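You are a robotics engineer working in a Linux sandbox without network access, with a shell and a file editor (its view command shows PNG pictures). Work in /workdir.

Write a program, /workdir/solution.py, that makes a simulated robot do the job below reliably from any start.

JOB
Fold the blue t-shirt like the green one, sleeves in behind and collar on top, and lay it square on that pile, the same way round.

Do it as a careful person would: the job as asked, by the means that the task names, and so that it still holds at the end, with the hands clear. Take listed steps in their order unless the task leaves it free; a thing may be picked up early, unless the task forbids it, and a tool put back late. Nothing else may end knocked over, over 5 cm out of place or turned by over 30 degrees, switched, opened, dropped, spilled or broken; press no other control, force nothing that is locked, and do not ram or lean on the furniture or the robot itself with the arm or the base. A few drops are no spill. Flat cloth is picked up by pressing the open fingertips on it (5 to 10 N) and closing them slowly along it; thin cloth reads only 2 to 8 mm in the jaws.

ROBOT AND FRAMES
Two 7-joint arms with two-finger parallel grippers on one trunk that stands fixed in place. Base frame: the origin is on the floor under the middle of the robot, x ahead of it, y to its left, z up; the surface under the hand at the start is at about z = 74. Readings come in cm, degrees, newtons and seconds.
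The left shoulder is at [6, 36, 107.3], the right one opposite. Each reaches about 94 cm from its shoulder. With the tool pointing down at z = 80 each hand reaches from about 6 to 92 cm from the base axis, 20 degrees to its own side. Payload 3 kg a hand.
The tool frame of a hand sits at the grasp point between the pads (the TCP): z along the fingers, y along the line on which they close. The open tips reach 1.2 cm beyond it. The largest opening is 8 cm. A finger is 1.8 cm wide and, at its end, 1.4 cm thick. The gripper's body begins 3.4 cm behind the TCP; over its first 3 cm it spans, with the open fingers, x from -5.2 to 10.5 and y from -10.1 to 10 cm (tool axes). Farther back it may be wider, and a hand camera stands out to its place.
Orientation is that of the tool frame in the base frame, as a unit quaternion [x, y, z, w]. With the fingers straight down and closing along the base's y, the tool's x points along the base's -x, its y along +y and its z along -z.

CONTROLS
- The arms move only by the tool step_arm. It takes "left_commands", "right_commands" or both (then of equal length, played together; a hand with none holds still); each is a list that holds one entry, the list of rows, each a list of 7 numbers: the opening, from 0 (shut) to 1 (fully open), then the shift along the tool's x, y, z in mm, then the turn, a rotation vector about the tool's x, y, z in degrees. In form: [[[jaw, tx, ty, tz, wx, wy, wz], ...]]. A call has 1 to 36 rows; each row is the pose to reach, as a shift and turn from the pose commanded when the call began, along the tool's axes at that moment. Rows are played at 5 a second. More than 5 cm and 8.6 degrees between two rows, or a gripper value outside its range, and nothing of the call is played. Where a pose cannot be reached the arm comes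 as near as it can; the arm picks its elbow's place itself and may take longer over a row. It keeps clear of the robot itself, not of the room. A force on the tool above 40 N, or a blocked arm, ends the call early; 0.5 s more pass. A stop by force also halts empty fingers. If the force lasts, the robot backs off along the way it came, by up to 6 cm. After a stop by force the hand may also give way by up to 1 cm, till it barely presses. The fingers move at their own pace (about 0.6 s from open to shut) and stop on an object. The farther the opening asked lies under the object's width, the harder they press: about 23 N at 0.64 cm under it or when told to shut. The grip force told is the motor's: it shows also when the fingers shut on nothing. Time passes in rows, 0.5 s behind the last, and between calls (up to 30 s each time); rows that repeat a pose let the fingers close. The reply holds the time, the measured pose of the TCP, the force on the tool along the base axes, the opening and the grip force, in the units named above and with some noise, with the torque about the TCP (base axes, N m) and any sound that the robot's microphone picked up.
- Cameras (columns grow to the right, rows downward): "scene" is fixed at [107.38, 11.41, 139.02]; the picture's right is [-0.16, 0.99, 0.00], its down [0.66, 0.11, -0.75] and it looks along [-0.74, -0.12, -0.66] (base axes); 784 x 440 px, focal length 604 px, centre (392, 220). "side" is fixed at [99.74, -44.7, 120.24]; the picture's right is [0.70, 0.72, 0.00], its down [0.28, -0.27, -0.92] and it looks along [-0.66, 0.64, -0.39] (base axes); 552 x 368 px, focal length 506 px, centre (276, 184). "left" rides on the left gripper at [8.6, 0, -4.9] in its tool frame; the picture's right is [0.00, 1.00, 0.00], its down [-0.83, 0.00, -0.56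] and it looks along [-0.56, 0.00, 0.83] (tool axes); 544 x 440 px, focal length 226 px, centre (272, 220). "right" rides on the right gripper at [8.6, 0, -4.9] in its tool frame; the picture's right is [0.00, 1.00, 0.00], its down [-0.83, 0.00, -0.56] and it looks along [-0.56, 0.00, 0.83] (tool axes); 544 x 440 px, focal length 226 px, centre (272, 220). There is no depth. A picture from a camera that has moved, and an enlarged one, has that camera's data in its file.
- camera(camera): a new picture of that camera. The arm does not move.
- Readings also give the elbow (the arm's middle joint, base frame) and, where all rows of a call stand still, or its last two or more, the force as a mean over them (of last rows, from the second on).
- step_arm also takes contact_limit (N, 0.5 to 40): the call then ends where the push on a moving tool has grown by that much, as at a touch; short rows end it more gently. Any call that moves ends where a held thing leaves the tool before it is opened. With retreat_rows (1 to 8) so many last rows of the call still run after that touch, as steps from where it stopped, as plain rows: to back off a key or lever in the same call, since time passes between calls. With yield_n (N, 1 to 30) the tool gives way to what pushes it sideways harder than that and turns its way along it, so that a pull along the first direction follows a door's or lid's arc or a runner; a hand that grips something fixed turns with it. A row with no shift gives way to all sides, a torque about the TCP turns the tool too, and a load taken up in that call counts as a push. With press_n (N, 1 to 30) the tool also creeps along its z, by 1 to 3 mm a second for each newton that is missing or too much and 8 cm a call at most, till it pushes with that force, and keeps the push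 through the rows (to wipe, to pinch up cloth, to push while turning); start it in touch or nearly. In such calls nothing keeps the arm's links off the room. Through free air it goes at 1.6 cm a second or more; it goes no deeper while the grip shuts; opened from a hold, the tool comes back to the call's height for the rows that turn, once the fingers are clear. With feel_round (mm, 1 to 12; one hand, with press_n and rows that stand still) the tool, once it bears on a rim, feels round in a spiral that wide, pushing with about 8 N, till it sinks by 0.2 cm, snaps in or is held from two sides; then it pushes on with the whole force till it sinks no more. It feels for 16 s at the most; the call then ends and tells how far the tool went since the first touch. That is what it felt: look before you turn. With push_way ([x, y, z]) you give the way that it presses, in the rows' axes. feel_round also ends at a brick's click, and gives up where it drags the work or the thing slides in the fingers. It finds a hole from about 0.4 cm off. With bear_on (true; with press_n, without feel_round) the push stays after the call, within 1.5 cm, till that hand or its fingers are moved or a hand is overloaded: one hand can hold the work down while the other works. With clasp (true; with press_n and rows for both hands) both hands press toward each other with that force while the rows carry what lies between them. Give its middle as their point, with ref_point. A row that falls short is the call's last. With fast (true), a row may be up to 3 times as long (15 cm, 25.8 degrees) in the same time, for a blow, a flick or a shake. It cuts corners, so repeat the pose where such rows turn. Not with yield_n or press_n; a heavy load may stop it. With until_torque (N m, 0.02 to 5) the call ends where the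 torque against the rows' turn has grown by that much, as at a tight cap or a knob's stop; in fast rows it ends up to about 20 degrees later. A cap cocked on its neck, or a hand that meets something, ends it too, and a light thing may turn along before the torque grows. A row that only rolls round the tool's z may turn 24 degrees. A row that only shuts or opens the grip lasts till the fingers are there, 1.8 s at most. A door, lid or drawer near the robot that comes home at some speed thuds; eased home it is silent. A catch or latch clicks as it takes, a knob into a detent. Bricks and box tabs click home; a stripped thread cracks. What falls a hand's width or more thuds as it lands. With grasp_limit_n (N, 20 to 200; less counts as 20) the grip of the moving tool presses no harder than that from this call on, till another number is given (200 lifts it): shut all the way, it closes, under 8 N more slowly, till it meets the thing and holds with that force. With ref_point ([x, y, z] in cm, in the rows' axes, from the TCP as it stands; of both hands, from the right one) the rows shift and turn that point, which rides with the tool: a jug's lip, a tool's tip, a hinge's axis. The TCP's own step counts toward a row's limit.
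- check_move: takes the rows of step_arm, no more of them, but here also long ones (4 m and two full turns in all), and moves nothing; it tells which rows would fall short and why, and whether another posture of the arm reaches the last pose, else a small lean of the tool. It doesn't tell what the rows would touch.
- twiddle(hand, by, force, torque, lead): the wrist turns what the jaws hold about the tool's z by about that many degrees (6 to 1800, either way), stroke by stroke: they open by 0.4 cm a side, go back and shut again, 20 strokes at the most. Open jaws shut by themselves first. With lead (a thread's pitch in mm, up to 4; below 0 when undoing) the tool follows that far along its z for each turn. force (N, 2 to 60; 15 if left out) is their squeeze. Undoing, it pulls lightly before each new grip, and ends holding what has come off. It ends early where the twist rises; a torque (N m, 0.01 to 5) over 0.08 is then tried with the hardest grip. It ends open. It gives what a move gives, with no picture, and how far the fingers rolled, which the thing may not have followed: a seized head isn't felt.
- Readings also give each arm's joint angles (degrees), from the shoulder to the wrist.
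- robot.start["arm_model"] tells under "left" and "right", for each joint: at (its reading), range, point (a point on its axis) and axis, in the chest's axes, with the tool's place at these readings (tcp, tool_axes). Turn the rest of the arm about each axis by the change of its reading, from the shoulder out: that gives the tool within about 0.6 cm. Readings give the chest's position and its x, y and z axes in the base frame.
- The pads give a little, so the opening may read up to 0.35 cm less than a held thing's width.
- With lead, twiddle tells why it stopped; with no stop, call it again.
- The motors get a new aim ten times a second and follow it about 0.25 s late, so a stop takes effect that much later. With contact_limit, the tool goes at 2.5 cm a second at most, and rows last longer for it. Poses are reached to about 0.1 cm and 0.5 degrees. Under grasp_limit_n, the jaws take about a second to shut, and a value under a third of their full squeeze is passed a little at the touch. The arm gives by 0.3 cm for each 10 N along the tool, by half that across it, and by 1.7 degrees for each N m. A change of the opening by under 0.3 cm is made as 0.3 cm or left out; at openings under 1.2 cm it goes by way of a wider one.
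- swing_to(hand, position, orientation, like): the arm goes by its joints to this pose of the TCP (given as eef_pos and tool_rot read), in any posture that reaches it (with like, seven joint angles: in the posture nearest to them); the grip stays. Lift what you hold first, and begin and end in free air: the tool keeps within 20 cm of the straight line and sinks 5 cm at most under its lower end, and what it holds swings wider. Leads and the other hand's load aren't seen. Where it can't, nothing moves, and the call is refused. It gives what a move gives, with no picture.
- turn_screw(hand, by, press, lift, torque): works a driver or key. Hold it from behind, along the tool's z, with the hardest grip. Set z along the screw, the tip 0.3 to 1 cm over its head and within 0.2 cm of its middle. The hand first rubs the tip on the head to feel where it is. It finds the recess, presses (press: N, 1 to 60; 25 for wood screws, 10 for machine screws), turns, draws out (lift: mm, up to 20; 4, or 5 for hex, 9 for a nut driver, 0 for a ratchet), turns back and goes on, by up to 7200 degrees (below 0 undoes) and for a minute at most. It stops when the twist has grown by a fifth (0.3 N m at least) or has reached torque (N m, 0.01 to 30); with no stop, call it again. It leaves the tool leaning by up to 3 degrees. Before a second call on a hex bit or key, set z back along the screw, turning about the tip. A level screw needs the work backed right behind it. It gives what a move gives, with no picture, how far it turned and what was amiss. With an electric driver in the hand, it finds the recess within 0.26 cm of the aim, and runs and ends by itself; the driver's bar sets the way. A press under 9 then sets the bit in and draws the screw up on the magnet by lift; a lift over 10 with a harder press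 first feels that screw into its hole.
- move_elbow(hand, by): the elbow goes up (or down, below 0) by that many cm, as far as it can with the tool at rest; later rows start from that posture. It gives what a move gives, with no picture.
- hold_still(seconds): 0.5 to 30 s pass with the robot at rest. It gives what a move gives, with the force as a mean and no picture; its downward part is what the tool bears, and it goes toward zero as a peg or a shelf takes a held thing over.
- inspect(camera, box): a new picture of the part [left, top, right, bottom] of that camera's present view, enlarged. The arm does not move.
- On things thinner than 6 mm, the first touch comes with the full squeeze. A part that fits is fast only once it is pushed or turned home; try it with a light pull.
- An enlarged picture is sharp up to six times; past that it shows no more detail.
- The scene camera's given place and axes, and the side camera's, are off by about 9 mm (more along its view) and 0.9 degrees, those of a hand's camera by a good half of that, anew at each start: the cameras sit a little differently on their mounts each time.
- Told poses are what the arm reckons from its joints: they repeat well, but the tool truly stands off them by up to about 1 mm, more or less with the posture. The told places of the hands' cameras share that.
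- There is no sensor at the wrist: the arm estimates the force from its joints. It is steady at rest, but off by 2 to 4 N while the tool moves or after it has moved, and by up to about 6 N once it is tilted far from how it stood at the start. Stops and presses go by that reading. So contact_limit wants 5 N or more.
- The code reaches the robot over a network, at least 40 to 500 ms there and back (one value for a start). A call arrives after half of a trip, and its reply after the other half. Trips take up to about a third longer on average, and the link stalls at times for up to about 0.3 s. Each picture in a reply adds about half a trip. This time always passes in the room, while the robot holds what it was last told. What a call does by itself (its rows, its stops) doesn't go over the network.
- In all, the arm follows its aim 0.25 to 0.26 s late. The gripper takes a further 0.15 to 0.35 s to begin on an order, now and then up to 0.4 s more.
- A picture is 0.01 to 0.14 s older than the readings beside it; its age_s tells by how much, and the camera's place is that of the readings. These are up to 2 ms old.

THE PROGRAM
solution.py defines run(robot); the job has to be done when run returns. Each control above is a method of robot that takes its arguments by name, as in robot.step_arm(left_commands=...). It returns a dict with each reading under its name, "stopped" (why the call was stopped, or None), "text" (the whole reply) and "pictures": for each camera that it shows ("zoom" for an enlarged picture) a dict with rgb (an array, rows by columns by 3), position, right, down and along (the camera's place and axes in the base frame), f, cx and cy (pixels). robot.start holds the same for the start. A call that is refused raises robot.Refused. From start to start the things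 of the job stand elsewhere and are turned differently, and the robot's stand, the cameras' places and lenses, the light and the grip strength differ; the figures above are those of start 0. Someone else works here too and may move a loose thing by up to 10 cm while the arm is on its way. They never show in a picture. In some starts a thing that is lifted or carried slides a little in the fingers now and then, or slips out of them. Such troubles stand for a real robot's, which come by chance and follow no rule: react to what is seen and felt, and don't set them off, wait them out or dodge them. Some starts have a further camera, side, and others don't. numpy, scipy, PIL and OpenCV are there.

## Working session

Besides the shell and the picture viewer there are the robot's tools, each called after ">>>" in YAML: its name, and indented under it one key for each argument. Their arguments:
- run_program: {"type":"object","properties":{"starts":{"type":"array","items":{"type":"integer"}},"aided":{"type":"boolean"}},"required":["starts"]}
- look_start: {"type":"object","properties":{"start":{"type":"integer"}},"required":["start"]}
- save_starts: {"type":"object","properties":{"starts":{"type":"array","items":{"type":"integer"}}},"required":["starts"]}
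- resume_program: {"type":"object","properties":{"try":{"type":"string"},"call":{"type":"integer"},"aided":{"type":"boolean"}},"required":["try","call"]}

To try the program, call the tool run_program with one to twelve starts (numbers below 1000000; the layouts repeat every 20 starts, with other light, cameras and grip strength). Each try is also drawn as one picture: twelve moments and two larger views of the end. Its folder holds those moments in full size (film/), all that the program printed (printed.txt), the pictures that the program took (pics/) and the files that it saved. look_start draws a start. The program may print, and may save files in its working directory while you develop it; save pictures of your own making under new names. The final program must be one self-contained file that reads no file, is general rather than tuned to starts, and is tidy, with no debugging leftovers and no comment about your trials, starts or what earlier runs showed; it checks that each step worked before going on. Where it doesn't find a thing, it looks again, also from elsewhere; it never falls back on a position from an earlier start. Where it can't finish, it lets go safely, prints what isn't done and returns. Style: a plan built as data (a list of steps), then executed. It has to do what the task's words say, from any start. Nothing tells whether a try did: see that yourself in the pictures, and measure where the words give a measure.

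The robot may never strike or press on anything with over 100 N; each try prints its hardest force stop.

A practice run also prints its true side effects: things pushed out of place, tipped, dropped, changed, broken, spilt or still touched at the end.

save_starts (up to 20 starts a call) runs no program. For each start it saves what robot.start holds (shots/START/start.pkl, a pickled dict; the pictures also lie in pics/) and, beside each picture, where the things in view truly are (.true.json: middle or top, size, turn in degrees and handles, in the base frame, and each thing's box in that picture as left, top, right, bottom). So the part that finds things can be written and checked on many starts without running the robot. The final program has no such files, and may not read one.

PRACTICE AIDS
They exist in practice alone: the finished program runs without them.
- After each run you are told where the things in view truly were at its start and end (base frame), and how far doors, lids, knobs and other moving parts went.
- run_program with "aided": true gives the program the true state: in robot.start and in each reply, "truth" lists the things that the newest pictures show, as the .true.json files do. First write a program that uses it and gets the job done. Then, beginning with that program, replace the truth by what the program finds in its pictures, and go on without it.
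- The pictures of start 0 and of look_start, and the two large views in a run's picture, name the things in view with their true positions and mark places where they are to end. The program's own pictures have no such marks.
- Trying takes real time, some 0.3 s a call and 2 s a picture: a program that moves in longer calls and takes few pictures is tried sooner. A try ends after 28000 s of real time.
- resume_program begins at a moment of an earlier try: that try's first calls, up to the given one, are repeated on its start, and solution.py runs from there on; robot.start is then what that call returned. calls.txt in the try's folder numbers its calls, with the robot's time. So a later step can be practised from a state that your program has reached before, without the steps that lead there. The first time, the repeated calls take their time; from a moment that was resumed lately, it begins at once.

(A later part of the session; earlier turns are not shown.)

View /workdir/runs/027_start16/film.png

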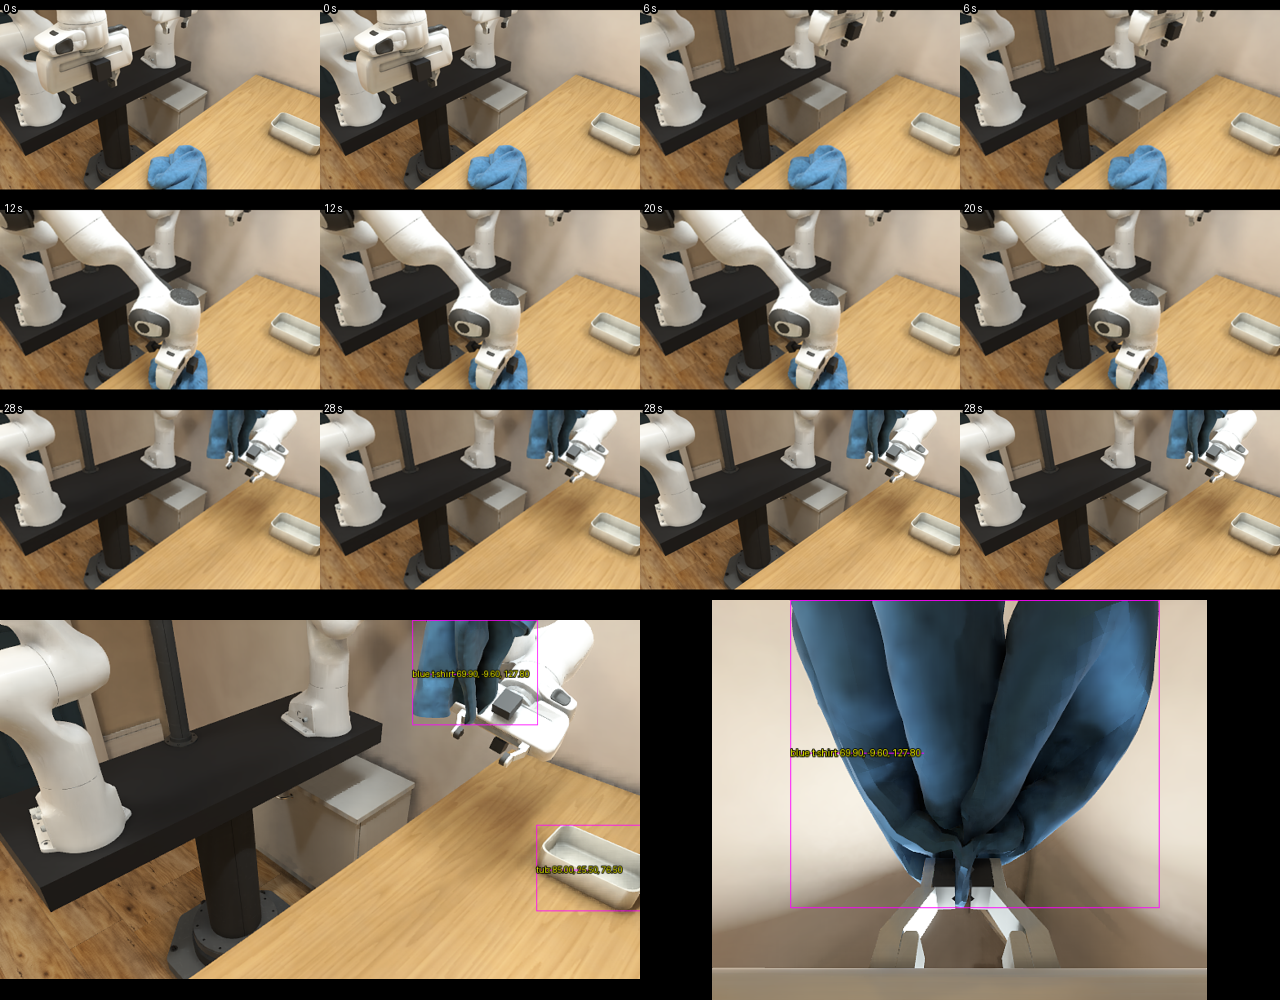

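```bash
cd /workdir && ls -la . src dev tmp | head -120 && cat src/a_base.py
```

```text
.:
total 64
drwxr-xr-x  9 agent agent  4096 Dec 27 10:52 .
drwxr-xr-x 22 root  root   4096 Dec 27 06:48 ..
drwxr-xr-x  2 agent agent  4096 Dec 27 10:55 dev
drwxr-xr-x  2 agent agent  4096 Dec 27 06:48 pics
drwxr-xr-x 43 agent agent  4096 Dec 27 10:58 runs
drwxr-xr-x 22 agent agent  4096 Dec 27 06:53 shots
-rw-r--r--  1 agent agent 28550 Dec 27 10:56 solution.py
drwxr-xr-x  2 agent agent  4096 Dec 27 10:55 src
drwxr-xr-x  3 agent agent  4096 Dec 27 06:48 start0
drwxr-xr-x  2 agent agent  4096 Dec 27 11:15 tmp

dev:
total 108
drwxr-xr-x 2 agent agent 4096 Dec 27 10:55 .
drwxr-xr-x 9 agent agent 4096 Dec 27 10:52 ..
-rw-r--r-- 1 agent agent 1110 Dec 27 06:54 e1.py
-rw-r--r-- 1 agent agent  724 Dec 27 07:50 e10.py
-rw-r--r-- 1 agent agent  597 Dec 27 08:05 e11.py
-rw-r--r-- 1 agent agent  795 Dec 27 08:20 e12.py
-rw-r--r-- 1 agent agent 1513 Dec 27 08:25 e13.py
-rw-r--r-- 1 agent agent 1011 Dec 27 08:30 e14.py
-rw-r--r-- 1 agent agent  979 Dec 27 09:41 e15.py
-rw-r--r-- 1 agent agent 1354 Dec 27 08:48 e16.py
-rw-r--r-- 1 agent agent 1424 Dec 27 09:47 e17.py
-rw-r--r-- 1 agent agent 1017 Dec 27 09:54 e18.py
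-rw-r--r-- 1 agent agent 1628 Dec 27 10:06 e19.py
-rw-r--r-- 1 agent agent  727 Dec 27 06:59 e2.py
-rw-r--r-- 1 agent agent 4097 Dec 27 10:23 e20.py
-rw-r--r-- 1 agent agent  794 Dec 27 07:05 e3.py
-rw-r--r-- 1 agent agent  952 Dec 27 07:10 e4.py
-rw-r--r-- 1 agent agent  753 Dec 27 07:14 e5.py
-rw-r--r-- 1 agent agent  677 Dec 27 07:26 e6.py
-rw-r--r-- 1 agent agent  627 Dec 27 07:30 e7.py
-rw-r--r-- 1 agent agent 1373 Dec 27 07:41 e8.py
-rw-r--r-- 1 agent agent  880 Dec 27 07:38 e9.py
-rw-r--r-- 1 agent agent 1889 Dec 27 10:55 hook.py
-rw-r--r-- 1 agent agent 6446 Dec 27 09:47 lib0.py
-rw-r--r-- 1 agent agent  427 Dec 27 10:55 r1.py

src:
total 44
drwxr-xr-x 2 agent agent 4096 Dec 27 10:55 .
drwxr-xr-x 9 agent agent 4096 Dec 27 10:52 ..
-rw-r--r-- 1 agent agent 8834 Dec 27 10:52 a_base.py
-rw-r--r-- 1 agent agent 5079 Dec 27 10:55 b_see.py
-rw-r--r-- 1 agent agent 3964 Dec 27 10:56 c_find.py
-rw-r--r-- 1 agent agent 8357 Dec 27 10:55 d_unfold.py

tmp:
total 9584
drwxr-xr-x 2 agent agent    4096 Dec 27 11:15 .
drwxr-xr-x 9 agent agent    4096 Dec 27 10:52 ..
-rw-r--r-- 1 agent agent    1268 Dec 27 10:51 cal.py
-rw-r--r-- 1 agent agent    1021 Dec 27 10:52 cal2.py
-rw-r--r-- 1 agent agent    1008 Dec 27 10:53 cal3.py
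-rw-r--r-- 1 agent agent    1890 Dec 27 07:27 load.txt
-rw-r--r-- 1 agent agent 3498894 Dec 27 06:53 m0.png
-rw-r--r-- 1 agent agent 3634998 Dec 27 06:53 m1.png
-rw-r--r-- 1 agent agent     526 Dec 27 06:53 mont.py
-rw-r--r-- 1 agent agent     210 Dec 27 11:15 pk.py
-rw-r--r-- 1 agent agent     923 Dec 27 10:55 t1.py
-rw-r--r-- 1 agent agent  257059 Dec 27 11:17 v.jpg
-rw-r--r-- 1 agent agent 2230829 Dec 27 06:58 v.png
-rw-r--r-- 1 agent agent     632 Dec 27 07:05 v.py
-rw-r--r-- 1 agent agent  143186 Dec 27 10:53 w.jpg
"""Fold the blue t-shirt like the green one and leave it square on the pile.

Units are cm, degrees and newtons. Places on the table are complex numbers x + iy.
"""
from collections import namedtuple

import cv2
import numpy as np
from scipy import ndimage, optimize
from scipy.spatial.transform import Rotation

HANDS = ("left", "right")
SIDE = {"left": 1, "right": -1}
OTHER = {"left": "right", "right": "left"}
SHOULDER = {"left": np.array([6.0, 36.0, 107.3]), "right": np.array([6.0, -36.0, 107.3])}
TABLE = 74.0
PILE_TOP = TABLE + 4.2
TOUCH = 1.6  # height of the TCP over a surface on which the fingertips rest
UP = np.array([0.0, 0.0, 1.0])


class Failed(Exception):
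    """A step did not do what it should."""


# ---------------------------------------------------------------- geometry

def cis(degrees):
    return np.exp(1j * np.radians(degrees))


def heading(vector):
    return np.degrees(np.angle(vector))


def wrap(degrees, period=360):
    return (degrees + period / 2) % period - period / 2


def at(place, z):
    return np.array([place.real, place.imag, z], float)


def flat(point):
    return complex(point[0], point[1])


def tool(spin, lean=0.0, toward=None):
    """Fingers down, the camera opposite the heading spin, the tips leaning toward a heading."""
    toward = np.radians(spin if toward is None else toward)
    tilt = Rotation.from_rotvec(np.radians(lean) * np.array([np.sin(toward), -np.cos(toward), 0.0]))
    return tilt * Rotation.from_euler("z", spin, degrees=True) * Rotation.from_quat([0, 1, 0, 0])


def bearing(hand, place):
    return heading(place - flat(SHOULDER[hand]))


def spare_reach(hand, point, rot):
    """How much farther the wrist could be from the shoulder in this pose."""
    axis = rot.apply(UP)
    span = point - 20.7 * axis - SHOULDER[hand]
    along = span @ axis
    return 71.9 - np.hypot(np.linalg.norm(span - along * axis) - 8.8, along)


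def within_reach(hand, point, rot, spare=2.0):
    """The orientation rot, leaned away from the shoulder as far as the point calls for."""
    away = np.radians(bearing(hand, flat(point)))
    axis = np.array([np.sin(away), -np.cos(away), 0.0])
    options = [Rotation.from_rotvec(np.radians(lean) * axis) * rot for lean in range(0, 56, 2)]
    return max(options, key=lambda option: min(spare_reach(hand, point, option), spare))


Way = namedtuple("Way", "point rot jaw", defaults=(None, None, None))


def way(hand, place, z, rot, jaw=None):
    point = at(place, z)
    return Way(point, within_reach(hand, point, rot), jaw)


def radial(hand, place, z, lean=0.0, jaw=None):
    """A pose whose jaws close across the line from the shoulder."""
    return way(hand, place, z, tool(bearing(hand, place), lean), jaw)


# ---------------------------------------------------------------- the robot

class Rig:
    """Moves the hands through poses in the base frame and takes corrected pictures."""

    def __init__(self, robot):
        self.robot = robot
        self.state = robot.start
        self.aim = {hand: self.pose(hand) for hand in HANDS}
        self.jaw = {hand: 0.0 if self.width(hand) < 1.5 else min(self.width(hand) / 8, 1.0) for hand in HANDS}
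        self.mount = {hand: (np.zeros(3), 0.0) for hand in HANDS}

    def pose(self, hand):
        return np.array(self.state[hand + "_eef_pos"], float), Rotation.from_quat(self.state[hand + "_tool_rot"])

    def point(self, hand):
        return self.pose(hand)[0]

    def width(self, hand):
        return self.state[hand + "_gripper_width"]

    def holds(self, hand):
        return self.jaw[hand] == 0 and self.width(hand) > 0.06

    def require_hold(self, *hands):
        for hand in hands:
            if not self.holds(hand):
                raise Failed(f"the {hand} hand has no cloth")

    def call(self, name, **arguments):
        try:
            self.state = getattr(self.robot, name)(**arguments)
        except self.robot.Refused as refusal:
            raise Failed(f"{name} was refused: {refusal}") from None

    def play(self, tracks, may_stop=False, **options):
        """Play one list of poses per hand, all of one length."""
        for first in range(0, len(next(iter(tracks.values()))), 36):
            rows = {}
            for hand, track in tracks.items():
                point, rot = self.aim[hand]
                rows[hand + "_commands"] = [[
                    np.r_[w.jaw, rot.inv().apply(w.point - point) * 10,
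                          (rot.inv() * w.rot).as_rotvec(degrees=True)].tolist()
                    for w in track[first:first + 36]]]
            self.call("step_arm", **rows, **options)
            stopped, worst = self.state["stopped"], 0.0
            for hand, track in tracks.items():
                last = track[first:first + 36][-1]
                miss = np.linalg.norm(self.point(hand) - last.point)
                worst = max(worst, miss)
                follows = not stopped and "press_n" not in options and miss < 0.8
                self.aim[hand] = (last.point, last.rot) if follows else self.pose(hand)
                if not stopped or self.jaw[hand] > 0:
                    self.jaw[hand] = last.jaw
            if stopped and may_stop:
                return
            if stopped:
                raise Failed(f"the arm was stopped: {stopped}")
            if worst > 2.5 and "press_n" not in options:
                raise Failed("a hand fell short of its pose")

    def move(self, ways, step=4.5, **options):
        """Go through each hand's waypoints, the hands keeping time with each other."""
        now = {hand: Way(*self.aim[hand], self.jaw[hand]) for hand in ways}
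        tracks = {hand: [] for hand in ways}
        for index in range(max(map(len, ways.values()))):
            goal = {}
            for hand, points in ways.items():
                given = points[min(index, len(points) - 1)]
                goal[hand] = Way(*(old if new is None else new for old, new in zip(now[hand], given)))
            turn = {hand: (now[hand].rot.inv() * goal[hand].rot).as_rotvec() for hand in ways}
            count = int(max(max(np.linalg.norm(goal[hand].point - now[hand].point) / step,
                                np.degrees(np.linalg.norm(turn[hand])) / 8) for hand in ways)) + 1
            for hand in ways:
                a, b = now[hand], goal[hand]
                tracks[hand] += [Way(a.point + (b.point - a.point) * t, a.rot * Rotation.from_rotvec(turn[hand] * t),
                                     a.jaw * (1 - t) + b.jaw * t) for t in np.arange(1, count + 1) / count]
            now = goal
        self.play(tracks, **options)

    def swing(self, hand, goal):
        """Go to a pose in free air, in a posture with the elbow outward."""
        like = [-SIDE[hand] * bearing(hand, flat(goal.point)) - 35, 25, 35, 100, -20, 60, 0]
        self.call("swing_to", hand=hand, position=goal.point.tolist(),
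                  orientation=goal.rot.as_quat().tolist(), like=like)
        self.aim[hand] = self.pose(hand)
        if self.state["stopped"]:
            raise Failed(f"the arm was stopped: {self.state['stopped']}")
        if goal.jaw is not None and abs(goal.jaw - self.jaw[hand]) > 0.01:
            self.move({hand: [Way(jaw=goal.jaw)]})

    def pinch(self, spots, surface=TABLE, opening=0.55, force=7.5, hover=0.3):
        """Press the open fingertips on the cloth and close them; spots maps hands to (place, rot)."""
        self.move({hand: [Way(at(place, surface + 9), rot, opening), Way(at(place, surface + TOUCH + hover))]
                   for hand, (place, rot) in spots.items()})
        jaws = [opening] * 3 + [opening / 2, 0, 0]
        self.play({hand: [Way(*self.aim[hand], jaw) for jaw in jaws] for hand in spots}, press_n=force)

    def picture(self, hand, around=None):
        """A picture of the hand's camera, enlarged to the given points if there are any."""
        if around is None:
            return self.corrected(hand, self.robot.camera(camera=hand)["pictures"][hand])
        point, rot = self.pose(hand)
        lens = dict(position=point + rot.apply([8.6, 0, -4.9]), right=rot.apply([0, 1, 0]),
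                    down=rot.apply([-0.83, 0, -0.56]), along=rot.apply([-0.56, 0, 0.83]), f=226, cx=272, cy=220)
        pixels = project(lens, np.array(around))
        box = np.clip(np.r_[pixels.min(0), pixels.max(0)], 0, [544, 440] * 2).astype(int).tolist()
        return self.corrected(hand, self.robot.inspect(camera=hand, box=box)["pictures"]["zoom"])

    def corrected(self, hand, picture):
        shift, roll = self.mount[hand]
        right, down, along = (np.array(picture[key], float) for key in ("right", "down", "along"))
        return dict(picture, position=picture["position"] + shift @ [right, down, along],
                    right=right + roll * down, down=down - roll * right, along=along)
```

```bash
cd /workdir && cat src/b_see.py src/c_find.py
```

```text
# ---------------------------------------------------------------- pictures

def project(picture, points):
    offset = points - np.asarray(picture["position"])
    depth = np.maximum(offset @ picture["along"], 1e-3)
    return np.stack([picture["cx"] + picture["f"] * (offset @ picture["right"]) / depth,
                     picture["cy"] + picture["f"] * (offset @ picture["down"]) / depth], -1)


def mount_error(pictures):
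    """Shift and roll of a hand's camera on its mount, from where it shows the open finger pads."""
    bright = np.max([cv2.GaussianBlur(p["rgb"].max(2).astype(np.float32), (0, 0), 0.8) for p in pictures], 0)
    corners = []
    for left in (70, 304):
        window = cv2.resize(bright[250:400, left:left + 170], None, fx=4, fy=4, interpolation=cv2.INTER_CUBIC)
        smooth = cv2.blur(window, (81, 81))
        seed = np.unravel_index(smooth.argmin(), smooth.shape)
        dark = window < 0.67 * smooth[seed] + 0.33 * np.percentile(window, 75)
        labels = ndimage.label(cv2.morphologyEx(dark.astype(np.uint8), cv2.MORPH_OPEN, np.ones((9, 9))))[0]
        rows, columns = np.nonzero(labels == labels[seed])
        columns = columns[rows < rows.min() + 180]
        corners.append((left + (columns.max() + 1 if left < 272 else columns.min()) / 4, 250 + rows.min() / 4))
    (u0, v0), (u1, v1) = corners
    depth = 226 * 8 / max(u1 - u0, 1)
    shift = np.array([-((u0 + u1) / 2 - 272) * depth / 226,
                      3.22 - ((v0 + v1) / 2 - 220) * (depth - 0.5) / 226, 9.85 - depth])
    roll = (v0 - v1) / max(u1 - u0, 1)
    if np.linalg.norm(shift) > 2 or abs(roll) > 0.04:
        return None
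    return shift + [roll * 3.22, 0, 0], roll


def colours(rgb):
    """Masks of the blue cloth, its red print, the green cloth and the wooden top."""
    red, green, blue = np.moveaxis(cv2.GaussianBlur(rgb, (0, 0), 0.7).astype(np.float32) + 4, -1, 0)
    return dict(blue=(blue > 1.12 * red) & (blue > 0.93 * green),
                print=(red > 1.75 * green) & (blue > 0.75 * green) & (red > 90),
                green=(green > 1.04 * red) & (green > 1.2 * blue),
                wood=(red > 1.33 * blue) & (green > 1.13 * blue) & (red >= green))


def largest(mask, opening=3):
    """The largest blob of a mask with its holes filled."""
    mask = cv2.morphologyEx(mask.astype(np.uint8), cv2.MORPH_OPEN, np.ones((opening, opening)))
    labels, count = ndimage.label(mask)
    if not count:
        return mask > 0
    return ndimage.binary_fill_holes(labels == np.bincount(labels.ravel())[1:].argmax() + 1)


class Plan:
    """A picture laid flat on the level z: x runs up its rows and y to the left along its columns."""
    CELL = 0.2

    def __init__(self, picture, centre, z, half=(30, 40)):
        self.picture, self.z, self.corner = picture, z, centre + complex(*half)
        rows, columns = np.indices([round(2 * h / self.CELL) for h in half])
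        self.places = self.corner - self.CELL * (rows + 1j * columns)
        points = np.stack([self.places.real, self.places.imag, np.full(rows.shape, z)], -1)
        pixels = project(picture, points).astype(np.float32) - 0.5
        self.rgb = cv2.remap(picture["rgb"], pixels[..., 0], pixels[..., 1], cv2.INTER_LINEAR)
        across, down = np.moveaxis((pixels - [picture["cx"], picture["cy"]]) / picture["f"], -1, 0)
        fingers = (down > 0.21) & (abs(across) > 0.28)
        self.seen = ndimage.binary_erosion(self.rgb.any(2) & ~fingers, iterations=6, border_value=1)
        self.masks = colours(self.rgb)
        self.shirt = largest(self.masks["blue"] | self.masks["print"])
        self.print = self.masks["print"] & self.shirt

    def sample(self, image, places):
        index = (self.corner - np.asarray(places)) / self.CELL
        return ndimage.map_coordinates(np.asarray(image, np.float32), [np.atleast_1d(index.real),
                                                                      np.atleast_1d(index.imag)], order=1)

    def area(self, mask):
        return np.count_nonzero(mask) * self.CELL ** 2

    def depth_in(self, mask):
        """Distance of each cell from the mask's outline, above 0 inside."""
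        return (ndimage.distance_transform_edt(mask) - ndimage.distance_transform_edt(~mask)) * self.CELL


Frame = namedtuple("Frame", "centre turn")
Box = namedtuple("Box", "frame length width")


def world(frame, local):
    return frame.centre + cis(frame.turn) * local


def local(frame, place):
    return (place - frame.centre) / cis(frame.turn)


def fit_box(places, turn):
    """The rectangle round a blob, its length within 45 degrees of the heading turn."""
    def spread(angle):
        spot = places / cis(angle)
        return np.percentile(spot.real, [3, 97]), np.percentile(spot.imag, [3, 97])

    for span, count in ((42, 29), (3, 13)):
        turn = min(turn + np.linspace(-span, span, count), key=lambda a: np.ptp(spread(a), axis=1).prod())
    along, across = spread(turn)
    return Box(Frame(complex(along.mean(), across.mean()) * cis(turn), turn),
               np.ptp(along) / 0.94, np.ptp(across) / 0.94)


# ---------------------------------------------------------------- finding things

PILE = complex(22.9, 18.9)  # length and width of a folded shirt


def outline_points(frame, size, spacing=1.0):
    along, across = np.meshgrid(np.arange(-0.5, 0.501, spacing / size.real) * size.real,
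                                np.arange(-0.5, 0.501, spacing / size.imag) * size.imag)
    return world(frame, (along + 1j * across).ravel())


def find_pile(plan):
    """The frame of the green shirt, its heading toward the collar."""
    green = largest(plan.masks["green"], 5)
    if not 280 < plan.area(green) < 430:
        return None
    box = fit_box(plan.places[green], 0)
    if box.width > box.length:
        box = fit_box(plan.places[green], box.frame.turn - np.copysign(90, box.frame.turn))
    if abs(box.length - 20.4) > 2 or abs(box.width - 17.2) > 1.5:
        return None
    lines = cv2.morphologyEx(cv2.GaussianBlur(plan.rgb[..., 1], (0, 0), 1.2), cv2.MORPH_BLACKHAT, np.ones((11, 11)))
    ribbing = [plan.sample(lines, outline_points(Frame(world(box.frame, end), box.frame.turn), 6 + 10j, 0.2)).mean()
               for end in (5.5, -5.5)]
    frame = box.frame if ribbing[0] > 0.7 * ribbing[1] else Frame(box.frame.centre, wrap(box.frame.turn + 180))
    return Frame(world(frame, PILE.real / 2 - box.length / 2), frame.turn)


def find_edge(plan):
    """The x of the table's near edge, where it runs across in front of the robot."""
    bright = cv2.GaussianBlur(plan.rgb[..., 1].astype(np.float32), (0, 0), 6, sigmaY=0.8)
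    valid = plan.seen[:-4] & plan.seen[4:] & ~plan.shirt[:-4] & ~plan.shirt[4:]
    drop = np.where(valid, np.log((bright[:-4] + 5) / (bright[4:] + 5)), np.nan)
    xs = plan.places[2:-2, 0].real
    rows = np.flatnonzero((xs < 65) & (valid.sum(1) > 80))
    if not len(rows):
        return None
    strength = np.nanpercentile(drop[rows], 40, axis=1)
    return xs[rows[strength.argmax()]] if strength.max() > 0.04 else None


def find_others(plan, edge):
    """Places on the table that are taken by something other than the shirts."""
    red, _, blue = np.moveaxis(cv2.GaussianBlur(plan.rgb, (0, 0), 1.5).astype(np.float32) + 4, -1, 0)
    warmth = (red - blue) / (red + blue)
    cloth = ndimage.binary_dilation(plan.masks["blue"] | plan.masks["green"] | plan.shirt, iterations=12)
    region = plan.seen & ~cloth & (plan.places.real > edge + 2)
    warmth /= np.median(warmth[region])
    labels, count = ndimage.label(ndimage.binary_opening(region & (warmth < 0.62), np.ones((7, 7))))
    contrast = cv2.morphologyEx(warmth, cv2.MORPH_GRADIENT, np.ones((7, 7)))
    other = np.zeros_like(region)
    for blob in (labels == index + 1 for index in range(count)):
        rim = ndimage.binary_dilation(blob) & ~blob & region
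        glare = not rim.any() or np.median(contrast[rim]) < 0.2 or np.percentile(red[blob], 3) > 250
        if not glare:
            other |= blob
    return plan.places[::4, ::4][ndimage.binary_dilation(other, iterations=8)[::4, ::4]]


def lowest_tip(pictures, hook):
    """The lowest point of the cloth that hangs from hook, carved from its outlines in the pictures."""
    offsets = np.arange(-17, 17.1, 0.5)
    cells = np.stack(np.meshgrid(hook[0] + offsets, hook[1] + offsets, np.arange(TABLE + 6, hook[2] - 10, 0.5)),
                     -1).reshape(-1, 3)
    for picture in pictures:
        masks = colours(picture["rgb"])
        cloth = cv2.dilate(largest(masks["blue"] | masks["print"], 2).astype(np.uint8), np.ones((3, 3)))
        column, row = project(picture, cells).T
        cells = cells[ndimage.map_coordinates(cloth, [row - 0.5, column - 0.5], order=0) > 0]
    if len(cells) < 200:
        raise Failed("the hanging shirt is not to be seen")
    bottom = np.sort(cells[:, 2])[4]
    lowest = np.median(cells[cells[:, 2] <= bottom], 0)
    tip = cells[(cells[:, 2] < bottom + 3) & (np.linalg.norm(cells - lowest, axis=1) < 5)]
    return at(flat(tip.mean(0)), bottom)
```

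```bash
cd /workdir && cat src/d_unfold.py dev/hook.py dev/r1.py
```

```text
# ---------------------------------------------------------------- the job

class Job:
    """What is known about the table, and the robot that works at it."""

    def __init__(self, robot):
        self.rig = Rig(robot)
        self.edge = None  # x of the table's near edge
        self.pile = None  # where the pile is
        self.home = None  # where it belongs
        self.others = np.zeros(0, complex)
        self.holder = None  # the hand from which the shirt hangs

    @property
    def middle(self):
        """The y of the free stretch of table on which the shirt is spread."""
        low = outline_points(self.pile, PILE).imag.max() + 27.5
        beside = self.others.imag[self.others.imag > low - 15]
        high = beside.min() - 27.5 if len(beside) else low + 100
        return np.clip(0, low, high) if low < high else (low + high) / 2

    def rest(self, hand):
        self.rig.swing(hand, radial(hand, complex(44, SIDE[hand] * 42), 106))

    def look(self, place, z=TABLE + 0.3, half=(22, 32), hand="right", height=38):
        """A plan of the table round a place, seen from above."""
        if hand == "right" and self.rig.point("left")[1] < place.imag + 25:
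            self.rest("left")
        self.rig.swing(hand, way(hand, place - 9, TABLE + height, tool(0, -10), 1.0))
        corners = [at(place + complex(a * half[0], b * half[1]), z) for a in (-1, 1) for b in (-1, 1)]
        return Plan(self.rig.picture(hand, corners), place, z, half)

    def locate_pile(self, near):
        for shift in (0, -12j, 12j):
            wide = self.look(near + shift, PILE_TOP - 0.2, (24, 26))
            pile = find_pile(wide)
            if pile is not None:
                self.pile = pile
                return pile
        raise Failed("the green shirt is not to be seen")

    def is_clear(self, point, rot):
        """Whether a hand in this pose keeps off the pile and the other things."""
        grid = [(x, y, -3.4) for x in (-4, 0, 4) for y in np.arange(-10, 11, 2.5)]
        grid += [(x, y, -3.4) for x in (7, 10.5) for y in (-2, 2)] + [(0, y, 1.2) for y in (-3.5, 0, 3.5)]
        body = point + rot.apply(grid)
        for places, top in ((outline_points(self.pile, PILE), PILE_TOP + 0.3), (self.others, TABLE + 5.6)):
            low = body[body[:, 2] < top]
            if len(places) and len(low) and abs((low[:, 0] + 1j * low[:, 1])[:, None] - places).min() < 1.3:
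                return False
        return body[:, 2].min() > TABLE - 0.5


def survey(job):
    """Set the cameras right and find the table's edge, the pile and whatever else stands there."""
    rig, plans = job.rig, {}
    for hand in HANDS:
        views = [rig.robot.start["pictures"][hand]]
        for place in (complex(57, SIDE[hand] * 24), complex(62, SIDE[hand] * 34)):
            rig.swing(hand, way(hand, place, TABLE + 40, tool(0, -10), 1.0))
            views.append(rig.robot.camera(camera=hand)["pictures"][hand])
            error = mount_error(views)
            if error is not None:
                rig.mount[hand] = error
                break
        plans[hand] = Plan(rig.corrected(hand, views[-1]), complex(68, SIDE[hand] * 22), TABLE, (28, 42))
    job.edge = find_edge(plans["right"]) or find_edge(plans["left"])
    if job.edge is None:
        raise Failed("no table edge runs across in front of the robot")
    job.others = find_others(plans["left"], job.edge)
    job.pile = find_pile(Plan(plans["right"].picture, 68 - 25j, PILE_TOP - 0.2, (28, 42)))
    if job.pile is None:
        job.locate_pile(68 - 35j)


def find_shirt(job):
    for y in (job.middle, job.middle - 20, job.middle + 15):
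        plan = job.look(complex(job.edge + 17, y), half=(24, 40))
        if plan.area(plan.shirt) > 100:
            return plan
    raise Failed("the blue shirt is not to be seen")


def hook(job, hand, z):
    return Way(at(complex(job.edge + 15, job.middle / 2 + SIDE[hand] * 7), z), tool(-30 * SIDE[hand], 75))


def pick_up(job):
    """Pinch the shirt anywhere and let it hang."""
    rig, plan = job.rig, find_shirt(job)
    depth = plan.depth_in(plan.shirt & (plan.places.real > job.edge + 1))
    places = plan.places[depth > 0.6 * depth.max()]
    places = places[np.argsort(-plan.sample(depth, places))][::7]
    for place in places:
        hand = "left" if place.imag > 0 else "right"
        pose = radial(hand, place, TABLE + TOUCH)
        if job.is_clear(pose.point, pose.rot):
            break
    job.rest(OTHER[hand])
    rig.swing(hand, radial(hand, place, TABLE + 22))
    rig.pinch({hand: (place, pose.rot)}, opening=0.6, hover=1.2)
    rig.move({hand: [radial(hand, place, TABLE + 15)]})
    rig.require_hold(hand)
    rig.move({hand: [radial(hand, place, TABLE + 40, 30), hook(job, hand, 136)]})
    rig.require_hold(hand)
    job.holder = hand


def take_lowest(job):
    """Take the lowest tip of the hanging shirt with the free hand."""
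    rig, holder = job.rig, job.holder
    hand = OTHER[holder]
    top = rig.point(holder)

    def facing(target, turn, distance, lean):
        rot = tool(-SIDE[hand] * turn, lean)
        return Way(target - distance * at(cis(-SIDE[hand] * turn), 0), rot, 1.0)

    for attempt in range(3):
        rig.require_hold(holder)
        axis = at(flat(top), 102)
        if attempt == 0:
            rig.swing(hand, facing(axis, 90, 25, 70))
        else:
            rig.move({hand: [facing(axis, 90, 25, 70)]})
        rig.call("hold_still", seconds=1.5)
        views = [rig.picture(hand)]
        rig.move({hand: [facing(axis, 45, 23, 70)]})
        views.append(rig.picture(hand))
        tip = lowest_tip(views, top)
        if tip[2] < TABLE + 15:
            rise = TABLE + 15 - tip[2]
            rig.move({holder: [Way(top + rise * UP)]})
            top = top + rise * UP
            continue
        turn = 65 + 15 * (attempt % 2)
        rig.move({hand: [facing(tip + 2 * UP, turn, 16, 88)]})
        views.append(rig.picture(hand))
        tip = lowest_tip(views, top)
        target = tip + (2.0 + attempt) * UP
        rig.move({hand: [facing(target, turn, 9, 88), facing(target, turn, -0.8, 88)]}, step=3)
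        rig.move({hand: [Way(jaw=0.0)]})
        if rig.holds(hand):
            return
        rig.move({hand: [Way(jaw=1.0), facing(target, turn, 16, 88)]})
    raise Failed("the lowest tip of the shirt was missed")


def level_hands(job, span, z, x):
    """Bring the hands, one of which holds the shirt above the other, side by side."""
    rig, holder = job.rig, job.holder
    length = np.linalg.norm(rig.point("left") - rig.point("right"))
    centre = (rig.point("left") + rig.point("right")) / 2
    ways = {}
    for hand in HANDS:
        side, above = SIDE[hand], 1 if hand == holder else -1
        ways[hand] = [Way(centre + 0.3 * length * np.array([-0.2, side, above]), tool(-55 * side, 65)),
                      Way(at(complex(x, job.middle + side * span / 2), z), tool(-50 * side, 50))]
    rig.move(ways)
    rig.require_hold(*HANDS)


def hang_by_corner(job):
    """Change over to the lowest tip, which is a corner or a cuff."""
    rig, old = job.rig, job.holder
    new = OTHER[old]
    take_lowest(job)
    level_hands(job, 22, 128, job.edge + 13)
    rig.move({old: [Way(jaw=1.0), Way(rig.point(old) + [-8, SIDE[old] * 18, 0])]})
    rig.move({new: [hook(job, new, 146)]})
    rig.require_hold(new)
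    job.holder = new


def drag_onto_table(job, span, depth):
    """Lower the stretched shirt in front of the table and draw it up over the edge."""
    rig = job.rig
    line = {hand: 1j * (job.middle + SIDE[hand] * span / 2) for hand in HANDS}
    rig.move({hand: [radial(hand, line[hand] + job.edge - 5, 112, 25)] for hand in HANDS})
    rig.require_hold(*HANDS)
    rig.move({hand: [radial(hand, line[hand] + job.edge - 7, 83, 10),
                     radial(hand, line[hand] + job.edge + depth, 81, 10)] for hand in HANDS})
    rig.require_hold(*HANDS)
    job.dropped = {hand: flat(rig.point(hand)) for hand in HANDS}
    rig.move({hand: [Way(jaw=0.8), radial(hand, job.dropped[hand], 95, 10)] for hand in HANDS})


def lay_by_diagonal(job):
    """Take the opposite tip too and lay the shirt out between the two."""
    take_lowest(job)
    span = np.linalg.norm(job.rig.point("left") - job.rig.point("right"))
    level_hands(job, span - 2, 118, job.edge + 4)
    drag_onto_table(job, span, 30)


# ---- development hooks
import builtins, pickle, time, traceback, sys
_f=open('log.txt','w'); _t0=time.time(); _n=[0]; _calls=[0]
def log(*a): builtins.print(f'[{time.time()-_t0:5.0f}]',*a,file=_f,flush=True)
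np.set_printoptions(precision=1,suppress=True)
def _who():
    f=sys._getframe(2); names=[]
    while f is not None and len(names)<3:
        n=f.f_code.co_name
        if n not in ('play','move','call','_call','_picture','_tip','picture','<lambda>'): names.append(n)
        f=f.f_back
    return '<'.join(names)
_ocall=Rig.call
def _call(self,name,**a):
    try: _ocall(self,name,**a)
    except Failed as e: log('REFUSED',_who(),e); raise
    L=self.state
    log(f"{L['clock']:.0f}s",name[:5],_who(),*[f"{h[0]}:{np.round(L[h+'_eef_pos'],1).tolist()}F{np.round(L[h+'_force']).astype(int).tolist()}w{L[h+'_gripper_width']:.2f}q{np.round(L[h+'_joint angles']).astype(int).tolist()}".replace(' ','') for h in HANDS if h+'_commands' in a or a.get('hand')==h], L['stopped'] or '', *[l[:160] for l in L['text'].split('\n') if ':' not in l[:45] and 'joints allow' not in l])
Rig.call=_call
_ocorr=Rig.corrected
def _picture(self,hand,picture):
    p=_ocorr(self,hand,picture); _n[0]+=1; name=f'p{_n[0]:03d}'
    pickle.dump(p,open(name+'.pkl','wb')); log('PIC',name,_who())
    return p
Rig.corrected=_picture
_oplan=Plan.__init__
def _plan(self,*a,**k):
    _oplan(self,*a,**k); cv2.imwrite(f'plan{_n[0]:03d}.png',self.rgb[:,:,::-1]); log('PLAN',_n[0],a[1:],k)
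Plan.__init__=_plan
_otip=lowest_tip
def lowest_tip(p,h):
    t=_otip(p,h); log('TIP',t,'hook',h); return t
def shot(job,cam,name):
    try: r=job.rig.robot.camera(camera=cam)
    except Exception: return
    cv2.imwrite(name+'.png',r['pictures'][cam]['rgb'][:,:,::-1])
    for t in r.get('truth') or []:
        log('TRUTH',name,t['name'],t['centre'],t.get('yaw'),t.get('own_corners'),t.get('neck'),t.get('lies_open'))
def run(robot):
    job=Job(robot)
    try:
        survey(job); log('SURVEY',job.edge,job.pile,job.middle,len(job.others),job.rig.mount)
        pick_up(job); hang_by_corner(job); lay_by_diagonal(job)
        log('DROPPED',job.dropped)
        plan=job.look(complex(job.edge+15,job.middle),half=(24,36)); cv2.imwrite('diag.png',plan.rgb[:,:,::-1]); shot(job,'right','diag_r')
    except Exception: log(traceback.format_exc())
```

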